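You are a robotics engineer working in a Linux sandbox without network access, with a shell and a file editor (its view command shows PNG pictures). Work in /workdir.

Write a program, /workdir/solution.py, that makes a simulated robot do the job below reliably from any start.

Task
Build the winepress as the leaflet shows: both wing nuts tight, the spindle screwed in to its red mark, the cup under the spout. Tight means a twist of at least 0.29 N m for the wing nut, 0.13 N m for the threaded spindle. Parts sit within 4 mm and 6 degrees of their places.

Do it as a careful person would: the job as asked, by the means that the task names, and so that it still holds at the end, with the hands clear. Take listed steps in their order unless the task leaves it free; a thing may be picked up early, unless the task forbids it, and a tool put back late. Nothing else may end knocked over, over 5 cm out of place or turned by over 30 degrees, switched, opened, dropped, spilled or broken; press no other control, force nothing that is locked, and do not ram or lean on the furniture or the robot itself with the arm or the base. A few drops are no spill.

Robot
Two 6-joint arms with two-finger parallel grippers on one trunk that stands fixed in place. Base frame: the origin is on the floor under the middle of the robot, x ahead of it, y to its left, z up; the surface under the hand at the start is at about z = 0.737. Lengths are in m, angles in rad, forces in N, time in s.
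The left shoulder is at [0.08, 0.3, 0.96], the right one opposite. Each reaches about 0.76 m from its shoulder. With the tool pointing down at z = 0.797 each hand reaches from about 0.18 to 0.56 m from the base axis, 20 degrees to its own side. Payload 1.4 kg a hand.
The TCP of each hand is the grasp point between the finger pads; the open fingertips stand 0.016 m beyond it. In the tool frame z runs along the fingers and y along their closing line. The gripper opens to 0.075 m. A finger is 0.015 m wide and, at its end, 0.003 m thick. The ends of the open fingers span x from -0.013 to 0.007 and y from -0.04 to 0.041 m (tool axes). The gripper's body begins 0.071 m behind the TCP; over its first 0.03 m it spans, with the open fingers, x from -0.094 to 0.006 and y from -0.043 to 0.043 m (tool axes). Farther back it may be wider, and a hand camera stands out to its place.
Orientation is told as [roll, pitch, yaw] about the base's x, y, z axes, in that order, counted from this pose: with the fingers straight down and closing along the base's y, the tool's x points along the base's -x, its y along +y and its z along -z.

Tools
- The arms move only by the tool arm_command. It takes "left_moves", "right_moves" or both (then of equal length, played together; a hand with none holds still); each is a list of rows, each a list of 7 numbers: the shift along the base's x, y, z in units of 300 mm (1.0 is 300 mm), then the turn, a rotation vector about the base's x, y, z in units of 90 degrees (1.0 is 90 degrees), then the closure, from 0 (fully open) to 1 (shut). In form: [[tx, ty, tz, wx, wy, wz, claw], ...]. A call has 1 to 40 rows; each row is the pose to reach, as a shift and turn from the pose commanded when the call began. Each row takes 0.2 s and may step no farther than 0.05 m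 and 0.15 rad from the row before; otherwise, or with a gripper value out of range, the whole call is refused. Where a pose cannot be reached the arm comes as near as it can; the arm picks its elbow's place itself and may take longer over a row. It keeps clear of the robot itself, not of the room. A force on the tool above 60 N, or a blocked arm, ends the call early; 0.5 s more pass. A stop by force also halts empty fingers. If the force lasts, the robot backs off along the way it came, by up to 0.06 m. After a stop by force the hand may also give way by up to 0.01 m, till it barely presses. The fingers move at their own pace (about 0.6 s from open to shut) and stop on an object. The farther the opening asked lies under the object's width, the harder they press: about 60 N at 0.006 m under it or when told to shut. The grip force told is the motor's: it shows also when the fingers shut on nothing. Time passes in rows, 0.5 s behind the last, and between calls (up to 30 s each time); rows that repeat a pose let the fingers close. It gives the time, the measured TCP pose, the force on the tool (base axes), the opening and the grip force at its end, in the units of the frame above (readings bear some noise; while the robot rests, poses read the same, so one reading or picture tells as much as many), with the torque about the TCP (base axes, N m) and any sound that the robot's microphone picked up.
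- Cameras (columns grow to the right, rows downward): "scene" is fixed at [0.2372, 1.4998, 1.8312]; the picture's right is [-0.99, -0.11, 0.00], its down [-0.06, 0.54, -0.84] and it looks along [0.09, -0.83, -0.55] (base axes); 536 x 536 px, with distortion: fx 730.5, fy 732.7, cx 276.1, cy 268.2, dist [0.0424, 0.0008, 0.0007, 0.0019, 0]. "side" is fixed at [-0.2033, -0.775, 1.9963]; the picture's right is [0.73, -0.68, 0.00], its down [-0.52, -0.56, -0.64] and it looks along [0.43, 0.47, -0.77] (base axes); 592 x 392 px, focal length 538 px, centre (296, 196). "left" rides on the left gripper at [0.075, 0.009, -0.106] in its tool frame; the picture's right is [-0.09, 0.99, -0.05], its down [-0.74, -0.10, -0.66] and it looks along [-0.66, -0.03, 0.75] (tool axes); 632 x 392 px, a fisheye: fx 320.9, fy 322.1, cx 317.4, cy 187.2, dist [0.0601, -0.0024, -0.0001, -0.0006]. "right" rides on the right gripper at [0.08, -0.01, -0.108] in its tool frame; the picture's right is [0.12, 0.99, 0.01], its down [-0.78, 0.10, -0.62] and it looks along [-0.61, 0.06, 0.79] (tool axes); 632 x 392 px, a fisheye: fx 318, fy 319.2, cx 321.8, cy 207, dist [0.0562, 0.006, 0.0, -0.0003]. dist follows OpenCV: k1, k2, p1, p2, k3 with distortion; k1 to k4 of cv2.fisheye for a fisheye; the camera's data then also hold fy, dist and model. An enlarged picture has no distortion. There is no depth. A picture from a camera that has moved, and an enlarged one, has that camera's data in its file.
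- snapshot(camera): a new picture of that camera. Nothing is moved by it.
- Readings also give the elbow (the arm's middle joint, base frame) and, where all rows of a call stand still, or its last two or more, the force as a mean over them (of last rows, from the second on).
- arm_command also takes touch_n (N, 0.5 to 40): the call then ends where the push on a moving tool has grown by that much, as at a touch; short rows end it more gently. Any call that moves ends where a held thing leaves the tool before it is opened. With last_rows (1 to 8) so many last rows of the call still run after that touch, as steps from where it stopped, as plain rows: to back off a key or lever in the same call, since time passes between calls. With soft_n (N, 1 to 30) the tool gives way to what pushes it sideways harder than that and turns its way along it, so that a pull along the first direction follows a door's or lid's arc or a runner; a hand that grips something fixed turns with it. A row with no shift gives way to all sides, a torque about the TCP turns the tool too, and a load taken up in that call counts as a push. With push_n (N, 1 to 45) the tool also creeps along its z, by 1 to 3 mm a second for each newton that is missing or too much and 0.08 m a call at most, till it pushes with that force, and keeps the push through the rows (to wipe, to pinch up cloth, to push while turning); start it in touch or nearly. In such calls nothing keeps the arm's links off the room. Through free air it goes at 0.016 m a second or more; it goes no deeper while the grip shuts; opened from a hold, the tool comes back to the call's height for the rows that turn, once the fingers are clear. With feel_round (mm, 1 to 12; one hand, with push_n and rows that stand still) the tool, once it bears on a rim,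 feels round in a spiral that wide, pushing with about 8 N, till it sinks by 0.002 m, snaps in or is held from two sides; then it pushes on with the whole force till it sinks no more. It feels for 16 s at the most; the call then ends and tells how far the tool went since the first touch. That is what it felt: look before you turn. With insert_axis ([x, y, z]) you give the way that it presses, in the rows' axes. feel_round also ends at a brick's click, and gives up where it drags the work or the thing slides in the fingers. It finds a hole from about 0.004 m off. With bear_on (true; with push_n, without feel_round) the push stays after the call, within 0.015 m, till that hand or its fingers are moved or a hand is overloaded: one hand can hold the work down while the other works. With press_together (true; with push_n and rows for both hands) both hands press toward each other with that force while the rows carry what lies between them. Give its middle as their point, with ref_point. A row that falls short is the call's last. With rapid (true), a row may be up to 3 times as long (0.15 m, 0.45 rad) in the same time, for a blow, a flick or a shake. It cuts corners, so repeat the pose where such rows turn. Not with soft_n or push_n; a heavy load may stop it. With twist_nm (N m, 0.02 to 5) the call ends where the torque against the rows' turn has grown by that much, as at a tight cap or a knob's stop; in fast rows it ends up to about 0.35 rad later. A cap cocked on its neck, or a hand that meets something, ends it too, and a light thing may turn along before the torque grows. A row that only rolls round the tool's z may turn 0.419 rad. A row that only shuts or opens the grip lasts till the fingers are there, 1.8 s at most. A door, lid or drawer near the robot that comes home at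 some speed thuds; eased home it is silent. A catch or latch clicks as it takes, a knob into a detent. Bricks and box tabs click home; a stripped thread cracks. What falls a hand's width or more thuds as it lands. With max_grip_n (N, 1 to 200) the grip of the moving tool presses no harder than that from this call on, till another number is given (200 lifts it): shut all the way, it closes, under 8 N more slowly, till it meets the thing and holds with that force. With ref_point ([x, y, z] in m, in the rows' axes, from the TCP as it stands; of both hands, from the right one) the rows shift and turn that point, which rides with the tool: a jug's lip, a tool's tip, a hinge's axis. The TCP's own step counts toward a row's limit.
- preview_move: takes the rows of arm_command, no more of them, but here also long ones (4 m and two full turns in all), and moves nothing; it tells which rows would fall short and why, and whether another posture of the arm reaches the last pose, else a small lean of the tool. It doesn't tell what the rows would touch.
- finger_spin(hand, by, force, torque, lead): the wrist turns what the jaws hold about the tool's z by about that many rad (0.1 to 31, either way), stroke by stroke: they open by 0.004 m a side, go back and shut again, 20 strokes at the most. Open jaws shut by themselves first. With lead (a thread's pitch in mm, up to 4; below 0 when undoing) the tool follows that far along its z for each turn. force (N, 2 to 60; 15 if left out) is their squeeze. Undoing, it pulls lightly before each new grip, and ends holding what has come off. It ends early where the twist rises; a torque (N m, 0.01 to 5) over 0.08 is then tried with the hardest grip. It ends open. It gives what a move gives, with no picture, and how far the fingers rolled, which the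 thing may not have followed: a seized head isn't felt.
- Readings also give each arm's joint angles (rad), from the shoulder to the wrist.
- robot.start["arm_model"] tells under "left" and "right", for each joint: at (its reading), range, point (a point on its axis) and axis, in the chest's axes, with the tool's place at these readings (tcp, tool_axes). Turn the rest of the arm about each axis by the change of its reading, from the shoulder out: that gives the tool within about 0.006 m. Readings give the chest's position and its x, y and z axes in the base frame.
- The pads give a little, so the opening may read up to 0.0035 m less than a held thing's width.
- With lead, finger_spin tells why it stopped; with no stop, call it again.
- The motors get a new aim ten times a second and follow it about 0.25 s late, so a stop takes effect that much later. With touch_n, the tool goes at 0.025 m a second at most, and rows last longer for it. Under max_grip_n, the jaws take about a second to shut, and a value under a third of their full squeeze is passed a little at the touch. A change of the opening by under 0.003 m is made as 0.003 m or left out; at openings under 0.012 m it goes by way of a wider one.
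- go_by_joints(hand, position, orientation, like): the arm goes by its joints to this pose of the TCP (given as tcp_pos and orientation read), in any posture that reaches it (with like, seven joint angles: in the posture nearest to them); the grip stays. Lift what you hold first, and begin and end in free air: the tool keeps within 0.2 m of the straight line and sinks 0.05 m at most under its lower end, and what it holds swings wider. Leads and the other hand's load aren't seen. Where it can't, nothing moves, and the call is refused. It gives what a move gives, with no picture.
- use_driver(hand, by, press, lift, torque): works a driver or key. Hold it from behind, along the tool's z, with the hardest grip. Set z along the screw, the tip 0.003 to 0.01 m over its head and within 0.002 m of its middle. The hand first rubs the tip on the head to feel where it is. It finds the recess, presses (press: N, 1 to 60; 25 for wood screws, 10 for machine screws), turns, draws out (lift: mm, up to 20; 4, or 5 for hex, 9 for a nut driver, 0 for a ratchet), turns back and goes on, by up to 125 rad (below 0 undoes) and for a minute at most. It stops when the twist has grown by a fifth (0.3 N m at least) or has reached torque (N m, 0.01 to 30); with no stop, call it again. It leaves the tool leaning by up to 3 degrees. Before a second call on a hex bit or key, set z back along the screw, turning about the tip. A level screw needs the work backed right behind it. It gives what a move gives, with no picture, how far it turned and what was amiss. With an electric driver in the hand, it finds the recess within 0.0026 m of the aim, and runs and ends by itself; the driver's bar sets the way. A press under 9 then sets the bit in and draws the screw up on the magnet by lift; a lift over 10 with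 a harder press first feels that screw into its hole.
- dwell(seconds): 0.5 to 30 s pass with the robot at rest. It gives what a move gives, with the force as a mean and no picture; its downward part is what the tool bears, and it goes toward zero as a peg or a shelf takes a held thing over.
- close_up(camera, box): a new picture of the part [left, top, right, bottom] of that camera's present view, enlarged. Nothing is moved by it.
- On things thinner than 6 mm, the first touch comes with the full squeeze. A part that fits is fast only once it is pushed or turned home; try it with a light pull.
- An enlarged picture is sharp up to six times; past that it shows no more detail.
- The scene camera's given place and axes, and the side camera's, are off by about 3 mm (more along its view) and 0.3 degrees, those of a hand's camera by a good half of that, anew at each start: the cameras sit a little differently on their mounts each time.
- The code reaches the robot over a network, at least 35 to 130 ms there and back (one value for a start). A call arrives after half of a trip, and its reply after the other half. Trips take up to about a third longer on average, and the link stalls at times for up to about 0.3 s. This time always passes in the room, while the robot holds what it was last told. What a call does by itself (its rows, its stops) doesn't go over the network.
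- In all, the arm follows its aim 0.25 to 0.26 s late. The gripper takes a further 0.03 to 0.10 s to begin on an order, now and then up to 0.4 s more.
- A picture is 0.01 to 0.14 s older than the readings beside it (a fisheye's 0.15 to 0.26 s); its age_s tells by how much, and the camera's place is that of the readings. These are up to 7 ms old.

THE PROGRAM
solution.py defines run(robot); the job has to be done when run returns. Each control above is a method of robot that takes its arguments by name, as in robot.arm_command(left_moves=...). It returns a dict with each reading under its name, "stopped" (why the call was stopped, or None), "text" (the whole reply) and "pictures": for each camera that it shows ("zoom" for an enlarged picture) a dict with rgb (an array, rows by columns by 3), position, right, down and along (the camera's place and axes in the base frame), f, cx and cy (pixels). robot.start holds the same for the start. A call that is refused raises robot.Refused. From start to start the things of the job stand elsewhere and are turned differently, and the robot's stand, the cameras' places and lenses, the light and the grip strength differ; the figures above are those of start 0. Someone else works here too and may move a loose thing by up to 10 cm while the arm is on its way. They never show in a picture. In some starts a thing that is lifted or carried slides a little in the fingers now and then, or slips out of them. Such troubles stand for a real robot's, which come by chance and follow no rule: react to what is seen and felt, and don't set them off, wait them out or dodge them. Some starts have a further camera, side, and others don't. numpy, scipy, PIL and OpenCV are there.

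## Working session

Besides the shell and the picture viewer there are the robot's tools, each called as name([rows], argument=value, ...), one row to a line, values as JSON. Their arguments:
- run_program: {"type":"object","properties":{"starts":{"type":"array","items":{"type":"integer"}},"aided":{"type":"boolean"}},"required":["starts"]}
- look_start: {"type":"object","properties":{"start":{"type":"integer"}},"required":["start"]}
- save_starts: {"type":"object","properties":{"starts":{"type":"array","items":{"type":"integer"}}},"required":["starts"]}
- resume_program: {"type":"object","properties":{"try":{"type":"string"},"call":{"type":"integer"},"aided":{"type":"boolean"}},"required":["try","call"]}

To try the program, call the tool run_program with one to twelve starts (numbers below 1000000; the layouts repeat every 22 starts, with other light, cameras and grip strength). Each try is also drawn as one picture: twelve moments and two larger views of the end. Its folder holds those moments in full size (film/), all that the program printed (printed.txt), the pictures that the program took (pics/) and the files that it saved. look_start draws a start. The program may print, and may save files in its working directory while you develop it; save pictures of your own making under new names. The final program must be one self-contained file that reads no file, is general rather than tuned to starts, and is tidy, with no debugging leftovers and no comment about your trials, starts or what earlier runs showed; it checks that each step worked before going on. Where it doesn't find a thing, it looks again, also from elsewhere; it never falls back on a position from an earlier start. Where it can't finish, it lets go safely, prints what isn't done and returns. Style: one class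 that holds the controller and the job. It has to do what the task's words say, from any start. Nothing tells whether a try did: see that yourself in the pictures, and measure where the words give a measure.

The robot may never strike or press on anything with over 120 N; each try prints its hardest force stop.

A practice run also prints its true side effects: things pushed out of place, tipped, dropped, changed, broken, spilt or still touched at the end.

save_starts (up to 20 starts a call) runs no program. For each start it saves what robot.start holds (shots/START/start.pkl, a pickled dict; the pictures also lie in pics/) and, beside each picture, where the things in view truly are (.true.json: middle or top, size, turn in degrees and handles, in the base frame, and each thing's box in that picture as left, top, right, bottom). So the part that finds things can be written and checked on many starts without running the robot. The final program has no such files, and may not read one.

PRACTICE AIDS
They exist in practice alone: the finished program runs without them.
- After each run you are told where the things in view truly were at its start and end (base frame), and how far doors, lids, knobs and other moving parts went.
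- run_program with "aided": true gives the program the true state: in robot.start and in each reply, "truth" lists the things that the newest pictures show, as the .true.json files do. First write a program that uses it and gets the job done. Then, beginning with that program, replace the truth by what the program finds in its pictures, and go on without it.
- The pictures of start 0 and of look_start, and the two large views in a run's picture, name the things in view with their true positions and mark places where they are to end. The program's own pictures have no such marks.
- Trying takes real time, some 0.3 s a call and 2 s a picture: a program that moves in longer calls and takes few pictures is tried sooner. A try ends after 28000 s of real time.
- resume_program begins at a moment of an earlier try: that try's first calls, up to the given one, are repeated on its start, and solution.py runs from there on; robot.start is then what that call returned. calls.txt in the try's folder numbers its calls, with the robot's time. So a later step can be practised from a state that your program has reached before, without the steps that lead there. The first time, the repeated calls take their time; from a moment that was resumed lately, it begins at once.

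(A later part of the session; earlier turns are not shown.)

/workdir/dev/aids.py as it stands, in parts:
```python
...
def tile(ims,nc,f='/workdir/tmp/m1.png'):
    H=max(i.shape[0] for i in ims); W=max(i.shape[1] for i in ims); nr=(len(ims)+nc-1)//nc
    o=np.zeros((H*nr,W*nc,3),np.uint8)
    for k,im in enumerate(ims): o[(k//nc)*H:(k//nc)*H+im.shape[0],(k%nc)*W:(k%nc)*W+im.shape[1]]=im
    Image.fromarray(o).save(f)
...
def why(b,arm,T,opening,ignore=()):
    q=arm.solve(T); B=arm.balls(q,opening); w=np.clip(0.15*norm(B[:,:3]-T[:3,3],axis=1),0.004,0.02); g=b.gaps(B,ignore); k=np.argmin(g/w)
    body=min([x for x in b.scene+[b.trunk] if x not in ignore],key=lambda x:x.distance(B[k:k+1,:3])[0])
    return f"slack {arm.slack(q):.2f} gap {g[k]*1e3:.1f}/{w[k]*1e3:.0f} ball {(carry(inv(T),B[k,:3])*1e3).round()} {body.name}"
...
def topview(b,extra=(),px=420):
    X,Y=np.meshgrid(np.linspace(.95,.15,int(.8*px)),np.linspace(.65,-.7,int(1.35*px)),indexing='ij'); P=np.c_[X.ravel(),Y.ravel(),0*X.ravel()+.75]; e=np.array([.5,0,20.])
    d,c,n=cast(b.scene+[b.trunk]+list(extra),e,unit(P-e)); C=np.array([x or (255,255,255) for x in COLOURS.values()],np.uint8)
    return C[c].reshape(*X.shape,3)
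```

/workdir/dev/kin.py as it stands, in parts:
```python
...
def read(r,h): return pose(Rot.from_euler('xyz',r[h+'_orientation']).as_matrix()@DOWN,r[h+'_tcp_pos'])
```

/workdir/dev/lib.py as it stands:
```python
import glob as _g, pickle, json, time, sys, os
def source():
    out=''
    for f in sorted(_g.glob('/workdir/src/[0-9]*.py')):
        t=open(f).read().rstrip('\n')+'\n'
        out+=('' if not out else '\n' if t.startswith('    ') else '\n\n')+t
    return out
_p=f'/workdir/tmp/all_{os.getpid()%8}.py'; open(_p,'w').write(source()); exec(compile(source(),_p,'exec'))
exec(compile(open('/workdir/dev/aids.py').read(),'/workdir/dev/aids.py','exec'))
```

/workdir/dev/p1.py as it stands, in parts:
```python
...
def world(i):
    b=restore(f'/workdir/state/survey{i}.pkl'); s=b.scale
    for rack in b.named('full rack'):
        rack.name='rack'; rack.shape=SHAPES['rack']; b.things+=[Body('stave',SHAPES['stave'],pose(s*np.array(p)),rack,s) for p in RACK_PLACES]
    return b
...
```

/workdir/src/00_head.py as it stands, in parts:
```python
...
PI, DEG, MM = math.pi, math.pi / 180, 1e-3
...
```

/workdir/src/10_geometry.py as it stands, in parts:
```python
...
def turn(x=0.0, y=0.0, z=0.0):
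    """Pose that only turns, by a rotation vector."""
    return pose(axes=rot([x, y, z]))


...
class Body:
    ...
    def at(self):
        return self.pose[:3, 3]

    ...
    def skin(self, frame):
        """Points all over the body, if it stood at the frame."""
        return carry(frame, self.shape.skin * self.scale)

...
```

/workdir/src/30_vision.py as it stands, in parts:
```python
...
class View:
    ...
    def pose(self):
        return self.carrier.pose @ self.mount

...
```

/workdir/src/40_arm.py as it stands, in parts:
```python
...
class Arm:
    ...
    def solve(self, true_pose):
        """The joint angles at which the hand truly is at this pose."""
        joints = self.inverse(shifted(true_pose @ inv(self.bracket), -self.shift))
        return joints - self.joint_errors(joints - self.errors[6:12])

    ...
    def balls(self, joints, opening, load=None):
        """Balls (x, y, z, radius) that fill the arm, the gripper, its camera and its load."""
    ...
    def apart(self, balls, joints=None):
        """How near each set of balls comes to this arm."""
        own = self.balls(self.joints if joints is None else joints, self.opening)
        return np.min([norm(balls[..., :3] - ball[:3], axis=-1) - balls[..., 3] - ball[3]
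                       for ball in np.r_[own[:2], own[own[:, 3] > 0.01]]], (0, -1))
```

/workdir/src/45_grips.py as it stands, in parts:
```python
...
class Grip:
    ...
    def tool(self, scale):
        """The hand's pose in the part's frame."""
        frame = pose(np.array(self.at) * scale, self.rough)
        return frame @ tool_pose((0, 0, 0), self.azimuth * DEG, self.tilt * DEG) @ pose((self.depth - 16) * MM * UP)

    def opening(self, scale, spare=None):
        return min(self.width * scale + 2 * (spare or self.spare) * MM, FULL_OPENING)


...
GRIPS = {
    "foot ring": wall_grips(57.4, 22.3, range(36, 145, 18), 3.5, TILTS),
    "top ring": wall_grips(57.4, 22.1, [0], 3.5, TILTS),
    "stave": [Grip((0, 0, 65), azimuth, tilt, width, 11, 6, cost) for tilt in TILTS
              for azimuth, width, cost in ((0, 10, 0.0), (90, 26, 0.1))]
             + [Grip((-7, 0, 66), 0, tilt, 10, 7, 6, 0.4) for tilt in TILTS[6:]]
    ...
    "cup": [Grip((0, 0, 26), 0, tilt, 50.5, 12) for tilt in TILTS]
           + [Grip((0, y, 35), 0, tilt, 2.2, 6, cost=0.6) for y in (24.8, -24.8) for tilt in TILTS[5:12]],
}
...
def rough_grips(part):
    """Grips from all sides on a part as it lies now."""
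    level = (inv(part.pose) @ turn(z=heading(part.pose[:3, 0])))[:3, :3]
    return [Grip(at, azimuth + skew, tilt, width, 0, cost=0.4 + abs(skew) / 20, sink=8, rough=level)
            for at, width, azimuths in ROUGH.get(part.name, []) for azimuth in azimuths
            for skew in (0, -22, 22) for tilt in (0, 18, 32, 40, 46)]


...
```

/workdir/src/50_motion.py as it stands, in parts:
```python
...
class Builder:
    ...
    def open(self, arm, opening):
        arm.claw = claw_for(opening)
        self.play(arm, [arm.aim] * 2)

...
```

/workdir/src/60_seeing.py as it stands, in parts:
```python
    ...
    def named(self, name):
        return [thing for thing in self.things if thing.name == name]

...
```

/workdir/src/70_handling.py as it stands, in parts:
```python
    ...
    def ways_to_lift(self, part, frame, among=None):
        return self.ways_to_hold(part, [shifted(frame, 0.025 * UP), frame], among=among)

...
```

```bash
cd /workdir && cat > tmp/a.py <<'EOF'
exec(open('/workdir/dev/p1.py').read())
b=world(3); f=b.named('foot ring')[0]; P=b.press
st=b.ways_to_lift(f,f.pose); print([(a.name[0],g.azimuth,g.tilt) for a,g in st])
best=[]
for k in range(1500):
    spot=pose(b.random.uniform((0.35,-0.3,0.9),(0.7,0.3,1.05)))@turn(z=b.random.uniform(0,2*PI))
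    g=b.ways_to_lift(f,spot,list(st)); 
    if not g: continue
    t=b.ways_to_lift(f,spot,[(b.arms[1],x) for x in GRIPS['foot ring'] if x.tilt in(38,48,64) and x.azimuth in (-54,-36,-18,234)])
    for gw,tw_ in itertools.product(g,t):
        q1,q2=[w[0].solve(spot@d[w][1]@w[1].tool(b.scale)) for w,d in((gw,g),(tw_,t))]
        best.append((round(gw[0].apart(tw_[0].balls(q2,.04),q1)*1e3),gw[1].azimuth,gw[1].tilt,tw_[1].azimuth,tw_[1].tilt,spot[:3,3].round(2).tolist()))
print(sorted(best)[::-1][:5])
b=world(17); ims=[topview(b)]
for n in b.named('wing nut'): print(n.middle,len(b.ways_to_lift(n,n.pose,list(itertools.product(b.arms,rough_grips(n))))))
b=world(0); c=b.named('cup')[0]; print(len(b.ways_to_lift(c,c.pose)))
g=GRIPS['cup'][-4]; print(g); print(why(b,b.arms[1],pose(c.at)@turn(z=45*DEG)@g.tool(b.scale),g.opening(b.scale,3)))
tile(ims+[topview(world(15))],2)
EOF
python3 tmp/a.py
```

```text
[('l', 0, 15), ('l', 18, 15), ('l', 216, 15), ('l', 216, 25), ('l', 36, 15), ('l', 234, 15), ('l', 234, 25), ('l', 234, 32), ('l', 234, 38), ('l', 234, 43), ('l', 54, 15)]
[(19, 36, 15, 234, 48, [0.53, 0.15, 0.92]), (19, 36, 15, 234, 48, [0.52, 0.15, 0.93]), (19, 36, 15, 234, 48, [0.51, 0.2, 0.9]), (19, 36, 15, 234, 48, [0.5, 0.2, 0.9]), (19, 36, 15, 234, 48, [0.5, 0.19, 0.91])]
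[ 0.35 -0.15  0.74] 37
[ 0.45 -0.6   0.74] 0
1
Grip(at=(0, -24.8, 35), azimuth=0, tilt=48, width=2.2, depth=6, spare=8, cost=0.6, sink=0, above=0, rough=None)
slack 0.38 gap 0.9/4 ball [ 2.  8. -8.] cup
```

View /workdir/tmp/m1.png

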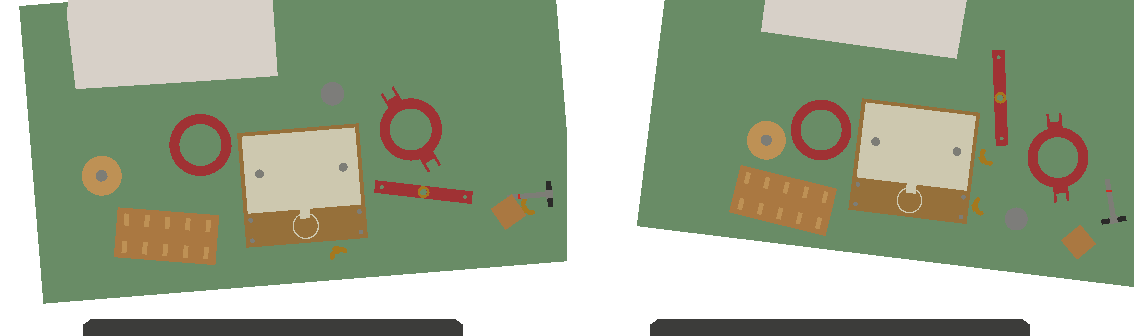

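```bash
cd /workdir && sed -i 's/Grip((0, y, 35), 0, tilt, 2.2, 6, cost=0.6) for y in (24.8, -24.8)/Grip((5, y, 35), 0, tilt, 4, 6, cost=0.6) for y in (23.8, -23.8)/' src/45_grips.py && cat > tmp/a.py <<'EOF'
exec(open('/workdir/dev/p1.py').read())
b=world(3); f=b.named('foot ring')[0]; P=b.press; print(b.bounds,P.at)
g=[x for x in GRIPS['foot ring'] if x.tilt==58 and x.azimuth==216][0]
for x,y,az in ((.45,.4,10),(.47,.45,10),(.44,.45,0),(.43,.45,20)):
    f.local=pose((x,y,P.at[2]))@turn(z=(az-216)*DEG); print(why(b,b.arms[0],f.pose@g.tool(b.scale),g.opening(b.scale,3)), f.skin(f.pose)[:,0].min())
EOF
python3 tmp/a.py
```

```text
[[-0.27 -0.64]
 [ 0.44  0.64]] [ 0.61 -0.1   0.74]
slack 0.41 gap 1.0/4 ball [ 2. 18. -8.] foot ring 0.35246292926276335
slack 0.49 gap -1.4/20 ball [  88.   10. -118.] table 0.37246292926276336
slack 0.42 gap 1.0/4 ball [ 2. 18. -8.] foot ring 0.35001236786580936
slack 0.41 gap 1.0/4 ball [ 2. 18. -8.] foot ring 0.327877105197929
```

```bash
cd /workdir && wc -l src/*.py
```

```text
    22 src/00_head.py
   259 src/10_geometry.py
   125 src/20_parts.py
   348 src/30_vision.py
   212 src/40_arm.py
    80 src/45_grips.py
   161 src/50_motion.py
   209 src/60_seeing.py
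   216 src/70_handling.py
   111 src/75_placing.py
    97 src/80_screwing.py
   109 src/90_job.py
  1949 total
```

```bash
cd /workdir && cat src/45_grips.py src/70_handling.py
```

```text
# ---------------------------------------------------------------- ways to hold the parts (millimetres and degrees)

@dataclasses.dataclass(eq=False)
class Grip:
    """A point of a part that lies between the pads, and the direction of the fingers."""
    at: tuple
    azimuth: float
    tilt: float
    width: float
    depth: float = 8  # of the point, from the fingers' ends
    spare: float = 8  # room on each side while the jaws are open
    cost: float = 0
    sink: float = 0  # so much deeper the fingers go where the table leaves room
    above: float = 0  # so far above its seat the part is let go
    rough: np.ndarray = None  # for a grip in which the part may turn: the level frame in which the direction counts

    def tool(self, scale):
        """The hand's pose in the part's frame."""
        frame = pose(np.array(self.at) * scale, self.rough)
        return frame @ tool_pose((0, 0, 0), self.azimuth * DEG, self.tilt * DEG) @ pose((self.depth - 16) * MM * UP)

    def opening(self, scale, spare=None):
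        return min(self.width * scale + 2 * (spare or self.spare) * MM, FULL_OPENING)


def wall_grips(radius, width, angles, lowest, tilts):
    """Grips across a round wall; the fingers reach down to the lowest height."""
    return [Grip((radius * math.cos(angle * DEG), radius * math.sin(angle * DEG),
                  lowest + 8 * math.cos(tilt * DEG) + 6 * abs(math.sin(tilt * DEG))), angle + way, tilt, width)
            for angle in angles for way in (90, -90) for tilt in tilts]


TILTS = (-30, -15, 0, 15, 25, 32, 38, 43, 48, 53, 58, 64, 70, 76)
GRIPS = {
    "foot ring": wall_grips(57.4, 22.3, range(36, 145, 18), 3.5, TILTS),
    "top ring": wall_grips(57.4, 22.1, [0], 3.5, TILTS),
    "stave": [Grip((0, 0, 65), azimuth, tilt, width, 11, 6, cost) for tilt in TILTS
              for azimuth, width, cost in ((0, 10, 0.0), (90, 26, 0.1))]
             + [Grip((-7, 0, 66), 0, tilt, 10, 7, 6, 0.4) for tilt in TILTS[6:]]
             + [Grip((0, 0, 73), 90, tilt, 26, 6, 6, 0.5, above=8) for tilt in TILTS[4:]]
             + [Grip((0, 0, 65), 90, tilt, 26, 0, 6, 0.7, sink=5) for tilt in range(54, 100, 8)],
    "plate": [Grip((0, 0, 49), 0, tilt, 25.8) for tilt in TILTS]
             + [Grip((0, 0, 52), 0, tilt, 25.8, 6, cost=0.06 * above, above=above) for tilt in TILTS[5:11] for above in (6, 14)],
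    "beam": [Grip((0, 0, 15.5 + 5 * math.cos(tilt * DEG) + 6 * abs(math.sin(tilt * DEG))), azimuth, tilt, 26.6, 5)
             for azimuth in range(0, 180, 15) for tilt in TILTS],
    "wing nut": [Grip((0, 0, 16.4), 90, tilt, 41.6, 0, sink=5) for tilt in (-25, 0, 25, *range(40, 150, 8))],
    "spindle": [Grip((0, 0, 45), 90, tilt, 11.7, 3, sink=5) for tilt in range(54, 140, 8)],
    "cup": [Grip((0, 0, 26), 0, tilt, 50.5, 12) for tilt in TILTS]
           + [Grip((5, y, 35), 0, tilt, 4, 6, cost=0.6) for y in (23.8, -23.8) for tilt in TILTS[5:12]],
}

# For moving a part about the table: a point of it, its width there, and the azimuths in which the fingers meet it squarely.
ROUGH = {"wing nut": [((0, 0, 14.5), 41.6, (0, 90, 180, 270))],
         "spindle": [((0, 0, 62), 24, (90, 270)), ((20, 0, HANDLE_Z), 20, (0, 180)), ((-20, 0, HANDLE_Z), 20, (0, 180))],
         "stave": [((0, 0, 37.5), 40, (70, 110, 250, 290))]}


def rough_grips(part):
    """Grips from all sides on a part as it lies now."""
    level = (inv(part.pose) @ turn(z=heading(part.pose[:3, 0])))[:3, :3]
    return [Grip(at, azimuth + skew, tilt, width, 0, cost=0.4 + abs(skew) / 20, sink=8, rough=level)
            for at, width, azimuths in ROUGH.get(part.name, []) for azimuth in azimuths
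            for skew in (0, -22, 22) for tilt in (0, 18, 32, 40, 46)]


# In how many turns about its axis a part is alike.
TURNS = {"top ring": 24, "plate": 24, "cup": 24}
FIRST_TURN = 70 * DEG  # by this much a thread has taken


class Thread:
    """How a part is screwed home: its pitch (mm), the twists (N m) that it needs and that it gets, and the holds on it.

    A hold is a height on the part and its width there; the holds take turns every quarter of the way round."""

    def __init__(self, pitch, needed, twist, holds):
        self.pitch, self.needed, self.twist, self.holds = pitch, needed, twist, holds


THREADS = {"wing nut": Thread(1.25, 0.29, 0.46, [(9, 16), (16, 41.6)]), "spindle": Thread(3.0, 0.13, 0.24, [(58, 11.7)])}
    # ------------------------------------------------------------ choosing how to hold a part

    def ways_to_hold(self, part, path, seated=False, among=None):
        """For each arm and grip that can take the part through the poses of a path: the least strain, and the part's turn."""
        found, saved = {}, (part.parent, part.local)
        threaded = seated and part.name in THREADS
        for angle in np.linspace(0, 2 * PI, 24 if threaded else TURNS.get(part.name, 2), endpoint=False):
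            frames = [frame @ turn(z=angle) for frame in path]
            part.parent, part.local = None, frames[-1]
            for arm, grip in itertools.product(self.arms, GRIPS[part.name]) if among is None else among:
                stages = frames[:-1] + [shifted(frames[-1], seated * grip.above * MM * UP)]
                stages += [frames[-1] @ turn(z=-FIRST_TURN)] * threaded
                tools = [stage @ grip.tool(self.scale) for stage in stages]
                strain = self.strain(arm, tools, grip.opening(self.scale, 3), [part] * seated) + grip.cost
                if strain < found.get((arm, grip), [math.inf])[0]:
                    found[arm, grip] = strain, turn(z=angle)
        part.parent, part.local = saved
        return found

    def ways_to_lift(self, part, frame, among=None):
        return self.ways_to_hold(part, [shifted(frame, 0.025 * UP), frame], among=among)

    def ways_to_seat(self, part, path):
        return self.ways_to_hold(part, [shifted(path[0].pose, 0.01 * UP), path[-1].pose], True)

    def plan(self, parts, ends):
        """The easiest move that takes one of the parts to its seat in one of the ways that serve there."""
        return min([Move(strain + ends[way][0], *way, part, part.pose @ spin, ends[way][1]) for part in parts
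                    for way, (strain, spin) in self.ways_to_lift(part, part.pose, ends).items()], default=Move())

    def free_spots(self, part, like):
        """Poses, in random order, in which the part could lie on the table as it does in the given one, or a stave stand."""
        tipped = math.atan2(like[2, 1], like[2, 2]) / DEG
        tipped = math.copysign(min(TIPPED.get(part.name, [0]), key=lambda angle: abs(angle - abs(tipped))), tipped)
        points = np.c_[self.random.uniform(self.bounds[0] + 0.035, [0.1, self.bounds[1, 1]], (1500, 2)), np.zeros(1500)]
        for point in carry(self.press.pose, points):
            flat = lying(part.name, tipped * (part.name != "stave" or self.random.random() < 0.5), self.scale)
            frame = pose(point) @ turn(z=self.random.uniform(0, 2 * PI)) @ flat
            skin = part.skin(frame)
            if (abs(point[1]) < 0.5 and carry(inv(self.press.pose), skin)[:, 0].min() > self.bounds[0, 0]
                    and self.gaps(np.c_[skin, 0 * skin[:, 0]], [part, self.table]).min() > 0.018):
                yield frame

    def some(self, ways):
        """A few of the ways to hold a part, drawn by lot; the easier ones more often."""
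        return sorted(ways, key=lambda way: ways[way][0] ** 2 * self.random.random())[:6]

    def stopover(self, part, starts, ends):
        """A move that lays the part down elsewhere; at best where it can be taken up in one of the ways of the ends."""
        moves, serving = [], 0
        for spot in itertools.islice(self.free_spots(part, part.pose), 1200 // TURNS.get(part.name, 2)):
            onward = [strain + ends[way][0] for way, (strain, _) in self.ways_to_lift(part, spot, self.some(ends)).items()]
            for way, (strain, spin) in self.ways_to_lift(part, spot, self.some(starts) * bool(onward or not serving)).items():
                cost = strain + starts[way][0] + min(onward, default=20) + 2 * norm(spot[:3, 3] - part.at)
                moves.append(Move(cost, *way, part, part.pose @ starts[way][1], spot @ spin))
                serving += bool(onward)
            if serving > 40:
                break
        return min(moves, default=Move())

    def handover(self, part, starts, ends):
        """A move that holds the part up for the other arm to take it over in one of the ways of the ends."""
        moves = []
        for _ in range(800 // TURNS.get(part.name, 2)):
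            spot = pose(self.random.uniform((0.35, -0.3, 0.9), (0.6, 0.3, 1.05))) @ turn(z=self.random.uniform(0, 2 * PI))
            skin = part.skin(spot)
            if self.gaps(np.c_[skin, 0 * skin[:, 0]], [part]).min() < 0.04:
                continue
            gives, takes = [self.ways_to_lift(part, spot, self.some(ways)) for ways in (starts, ends)]
            for give, take in itertools.product(gives, takes):
                first, second = [way[0].solve(spot @ ways[way][1] @ way[1].tool(self.scale)) for way, ways in ((give, gives), (take, takes))]
                apart = give[0].apart(take[0].balls(second, 0.04), first) if give[0] is not take[0] else 0
                if apart > 0.035:
                    cost = starts[give][0] + gives[give][0] + takes[take][0] + ends[take][0] + 0.1 / apart
                    then = Move(cost, *take, part, spot @ takes[take][1], ends[take][1])
                    moves.append(Move(cost, *give, part, part.pose @ starts[give][1], spot @ gives[give][1], then))
        return min(moves, default=Move())

    def detour(self, part, ends):
        """The easiest move after which a part that cannot go straight to its seat can be held anew."""
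        starts = self.ways_to_lift(part, part.pose, list(itertools.product(self.arms, GRIPS[part.name] + rough_grips(part))))
        if not (starts and ends):
            return Move()
        move = self.stopover(part, starts, ends)
        return min(move, self.handover(part, starts, ends)) if move.strain > 6 and "ring" in part.name else move

    # ------------------------------------------------------------ taking parts up and laying them down

    def in_hand(self, arm, loose=1.0):
        """Covariance of the held part's pose between the fingers."""
        return spread(np.array([2, 1.5, 2]) * loose, np.array([1.5, 4, 1.5]) * loose, inv(arm.held.local) @ pose(0.008 * UP))

    def sight(self, arm, part, doubt):
        """Finds a part, or the rack that it stands in, within some millimetres of where it was last seen."""
        view, base = self.shoot(arm), part.parent or part
        group = [base] + [thing for thing in self.things if thing.parent is base]
        aloft = base.at[2] > self.press.at[2] + 0.03
        doubts = {part: spread(0.3, 1.5), base: level_spread(base, doubt, doubt / len(group) ** 0.5, 2 if aloft else 0.2)}
        if doubt > 3:
            align([view], group, base, doubts[base], self.scene, 5)
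        marks = [self.press] + [thing for thing in group if thing not in doubts]
        if matched(self.look([view], doubts, marks, doubt * MM), part) < 0.35:
            self.misses.append((part.name, part.middle))
            part.attach(None)
            raise Failed(f"the {part.name} is not where it was")

    def pick(self, move):
        """Takes a part up and sees how it sits in the hand."""
        arm, grip, part = move.arm, move.grip, move.part
        part.local = part.local @ inv(part.pose) @ move.start
        tool = grip.tool(self.scale)
        back = unit(UP - (part.pose @ tool)[:3, 2])
        self.open(arm, grip.opening(self.scale))
        self.travel(arm, shifted(part.pose @ tool, 0.05 * back))
        self.sight(arm, part, 5)
        self.settle(arm, shifted(part.pose @ tool, 0.025 * back), 2 * MM, 1)
        self.sight(arm, part, 2.5)
        spare = self.table.distance(carry(part.pose @ tool, arm.hand.shape.corners * MM)).min()
        self.settle(arm, shifted(part.pose @ tool, -np.clip(spare - 0.3 * MM, 0, grip.sink * MM) * UP), 1.2 * MM, 3)
        local = inv(arm.hand.pose) @ part.pose
        exact = grip.rough is None
        self.open(arm, exact * grip.width * self.scale - 0.01)
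        self.note("closed", round(arm.opening / MM, 1), round(grip.width * self.scale / MM, 1), tw(offset(arm.hand.pose, part.pose @ tool)))
        if not (-4.5 * MM < arm.opening - grip.width * self.scale < 3 * MM if exact else arm.grips):
            raise Failed(f"the {part.name} is not properly between the fingers")
        part.parent, part.local, arm.held, arm.grip, arm.lay = arm.hand, local, part, grip, move.start
        if self.other(arm).held:
            self.release(self.other(arm), 8)
            self.rest(self.other(arm))
        self.slide(arm, shifted(arm.hand.pose, 0.03 * UP), 0.007)
        if exact and matched(self.look([self.shoot(arm)], {part: self.in_hand(arm)}, reach=0.008), part) < 0.3:
            raise Failed(f"the {part.name} is not seen in the hand")
        self.note("in hand", tw(offset(np.eye(4), part.local @ tool)))

    def hand_for(self, arm, frame):
        """The hand's pose that puts the held part at the frame."""
        return frame @ inv(arm.held.local)

    def release(self, arm, spare=4):
        """Lets go of the held part and backs off."""
        self.play(arm, [arm.joints])
        if arm.held.parent is arm.hand:
            arm.held.attach(None)
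        arm.held = None
        self.open(arm, arm.grip.opening(self.scale, spare))
        self.slide(arm, shifted(arm.hand.pose, 0.025 * unit(UP - arm.hand.pose[:3, 2])), 0.008)

    def lay_down(self, arm, frame):
        """Lays the held part on the table."""
        part = arm.held
        self.travel(arm, self.hand_for(arm, shifted(frame, 0.025 * UP)))
        self.look([self.shoot(arm)], {part: self.in_hand(arm, 0.6)} if arm.grip.rough is None else {}, [self.press])
        self.settle(arm, self.hand_for(arm, shifted(frame, 0.008 * UP)), 1.5 * MM, 2)
        self.slide(arm, self.hand_for(arm, shifted(frame, -0.004 * UP)), 0.002)
        self.release(arm, 8)
        part.local = shifted(frame, (part.at - frame[:3, 3]) * [1, 1, 0])

    def draw_near(self, ring):
        """Hooks the fingertips into a ring that cannot be gripped where it lies, and draws it toward the robot."""
        moves = []
        for arm, tilt, roll, slant in itertools.product(self.arms, range(36, 61, 4), (-1, -0.5, 0, 0.5, 1), np.linspace(-0.8, 0.8, 9)):
            azimuth = heading(ring.at - arm.base)
            way = -rot((azimuth + slant) * UP)[:, 0]
            tip = ring.point(ring.shape.high * UP) + 36 * self.scale * way + 0.003 * UP
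            tool = tool_pose(tip, azimuth, tilt * DEG) @ pose(-0.016 * UP) @ turn(z=roll)
            skin = np.vstack([ring.skin(shifted(ring.pose, far * way)) for far in (0.025, 0.05)])
            room = self.gaps(np.c_[skin, 0 * skin[:, 0]], [ring, self.table]).min()
            strain = self.strain(arm, [shifted(tool, far * way - 0.008 * UP) for far in (0, 0.05)], 0, [ring])
            moves.append(Move(strain + 2 * abs(slant) + 0.03 * tilt - 150 * min(room, 0.015), arm, start=tool, end=shifted(tool, 0.055 * way)))
        move = min(moves)
        if move.strain == math.inf:
            raise Failed(f"the {ring.name} is out of reach")
        self.open(move.arm, 0)
        self.travel(move.arm, shifted(move.start @ pose(-0.02 * UP), 0.02 * UP))
        self.sight(move.arm, ring, 5)
        self.settle(move.arm, move.start, 2 * MM, 2)
        for tool, height in ((move.start, -0.011), (move.end, -0.011), (move.end, 0.02)):
            self.slide(move.arm, shifted(tool, height * UP), 0.005)
        ring.local = shifted(ring.local, 0.9 * (move.end - move.start)[:3, 3])

    def loose(self, name):
        """The parts of that name that are next in line: strays before those in the rack."""
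        parts = [part for part in self.named(name) if part.parent is not self.press]
        if not parts:
            raise Failed(f"no {name} is found")
        return [part for part in parts if part.parent is None] or parts

    def fetch(self, name, path):
        """Takes up a part in a way that serves for its path into the press, if need be by way of other places."""
        parts = self.loose(name)
        ends = self.ways_to_seat(parts[0], path)
        if name in THREADS:
            parts = [self.look_closer(self.plan(parts, ends).part or parts[0])]
        for stops in range(5):
            move, detour = self.plan(parts, ends), Move()
            if move.strain > 3.5 + 3 * stops:
                detour = next((each for each in (self.detour(part, ends) for part in parts) if each.arm), detour)
            self.note("plan", name, *[f"{m.strain:.1f} {m.arm.name} {m.grip.azimuth} {m.grip.tilt} {m.grip.above};" if m.arm else "-;" for m in (move, detour)])
            if move < detour:
                self.pick(move)
                return move
            if detour.then:
                self.pick(detour)
                self.travel(detour.arm, self.hand_for(detour.arm, detour.end))
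                self.settle(detour.arm, self.hand_for(detour.arm, detour.end), 2 * MM, 2)
                self.pick(detour.then)
                return detour.then
            if detour.arm:
                self.pick(detour)
                self.lay_down(detour.arm, detour.end)
            elif ends and "ring" in name:
                self.draw_near(parts[0])
            else:
                break
            parts = [self.look_closer(detour.part or parts[0])]
        raise Failed(f"no way to take the {name} to its place")
```

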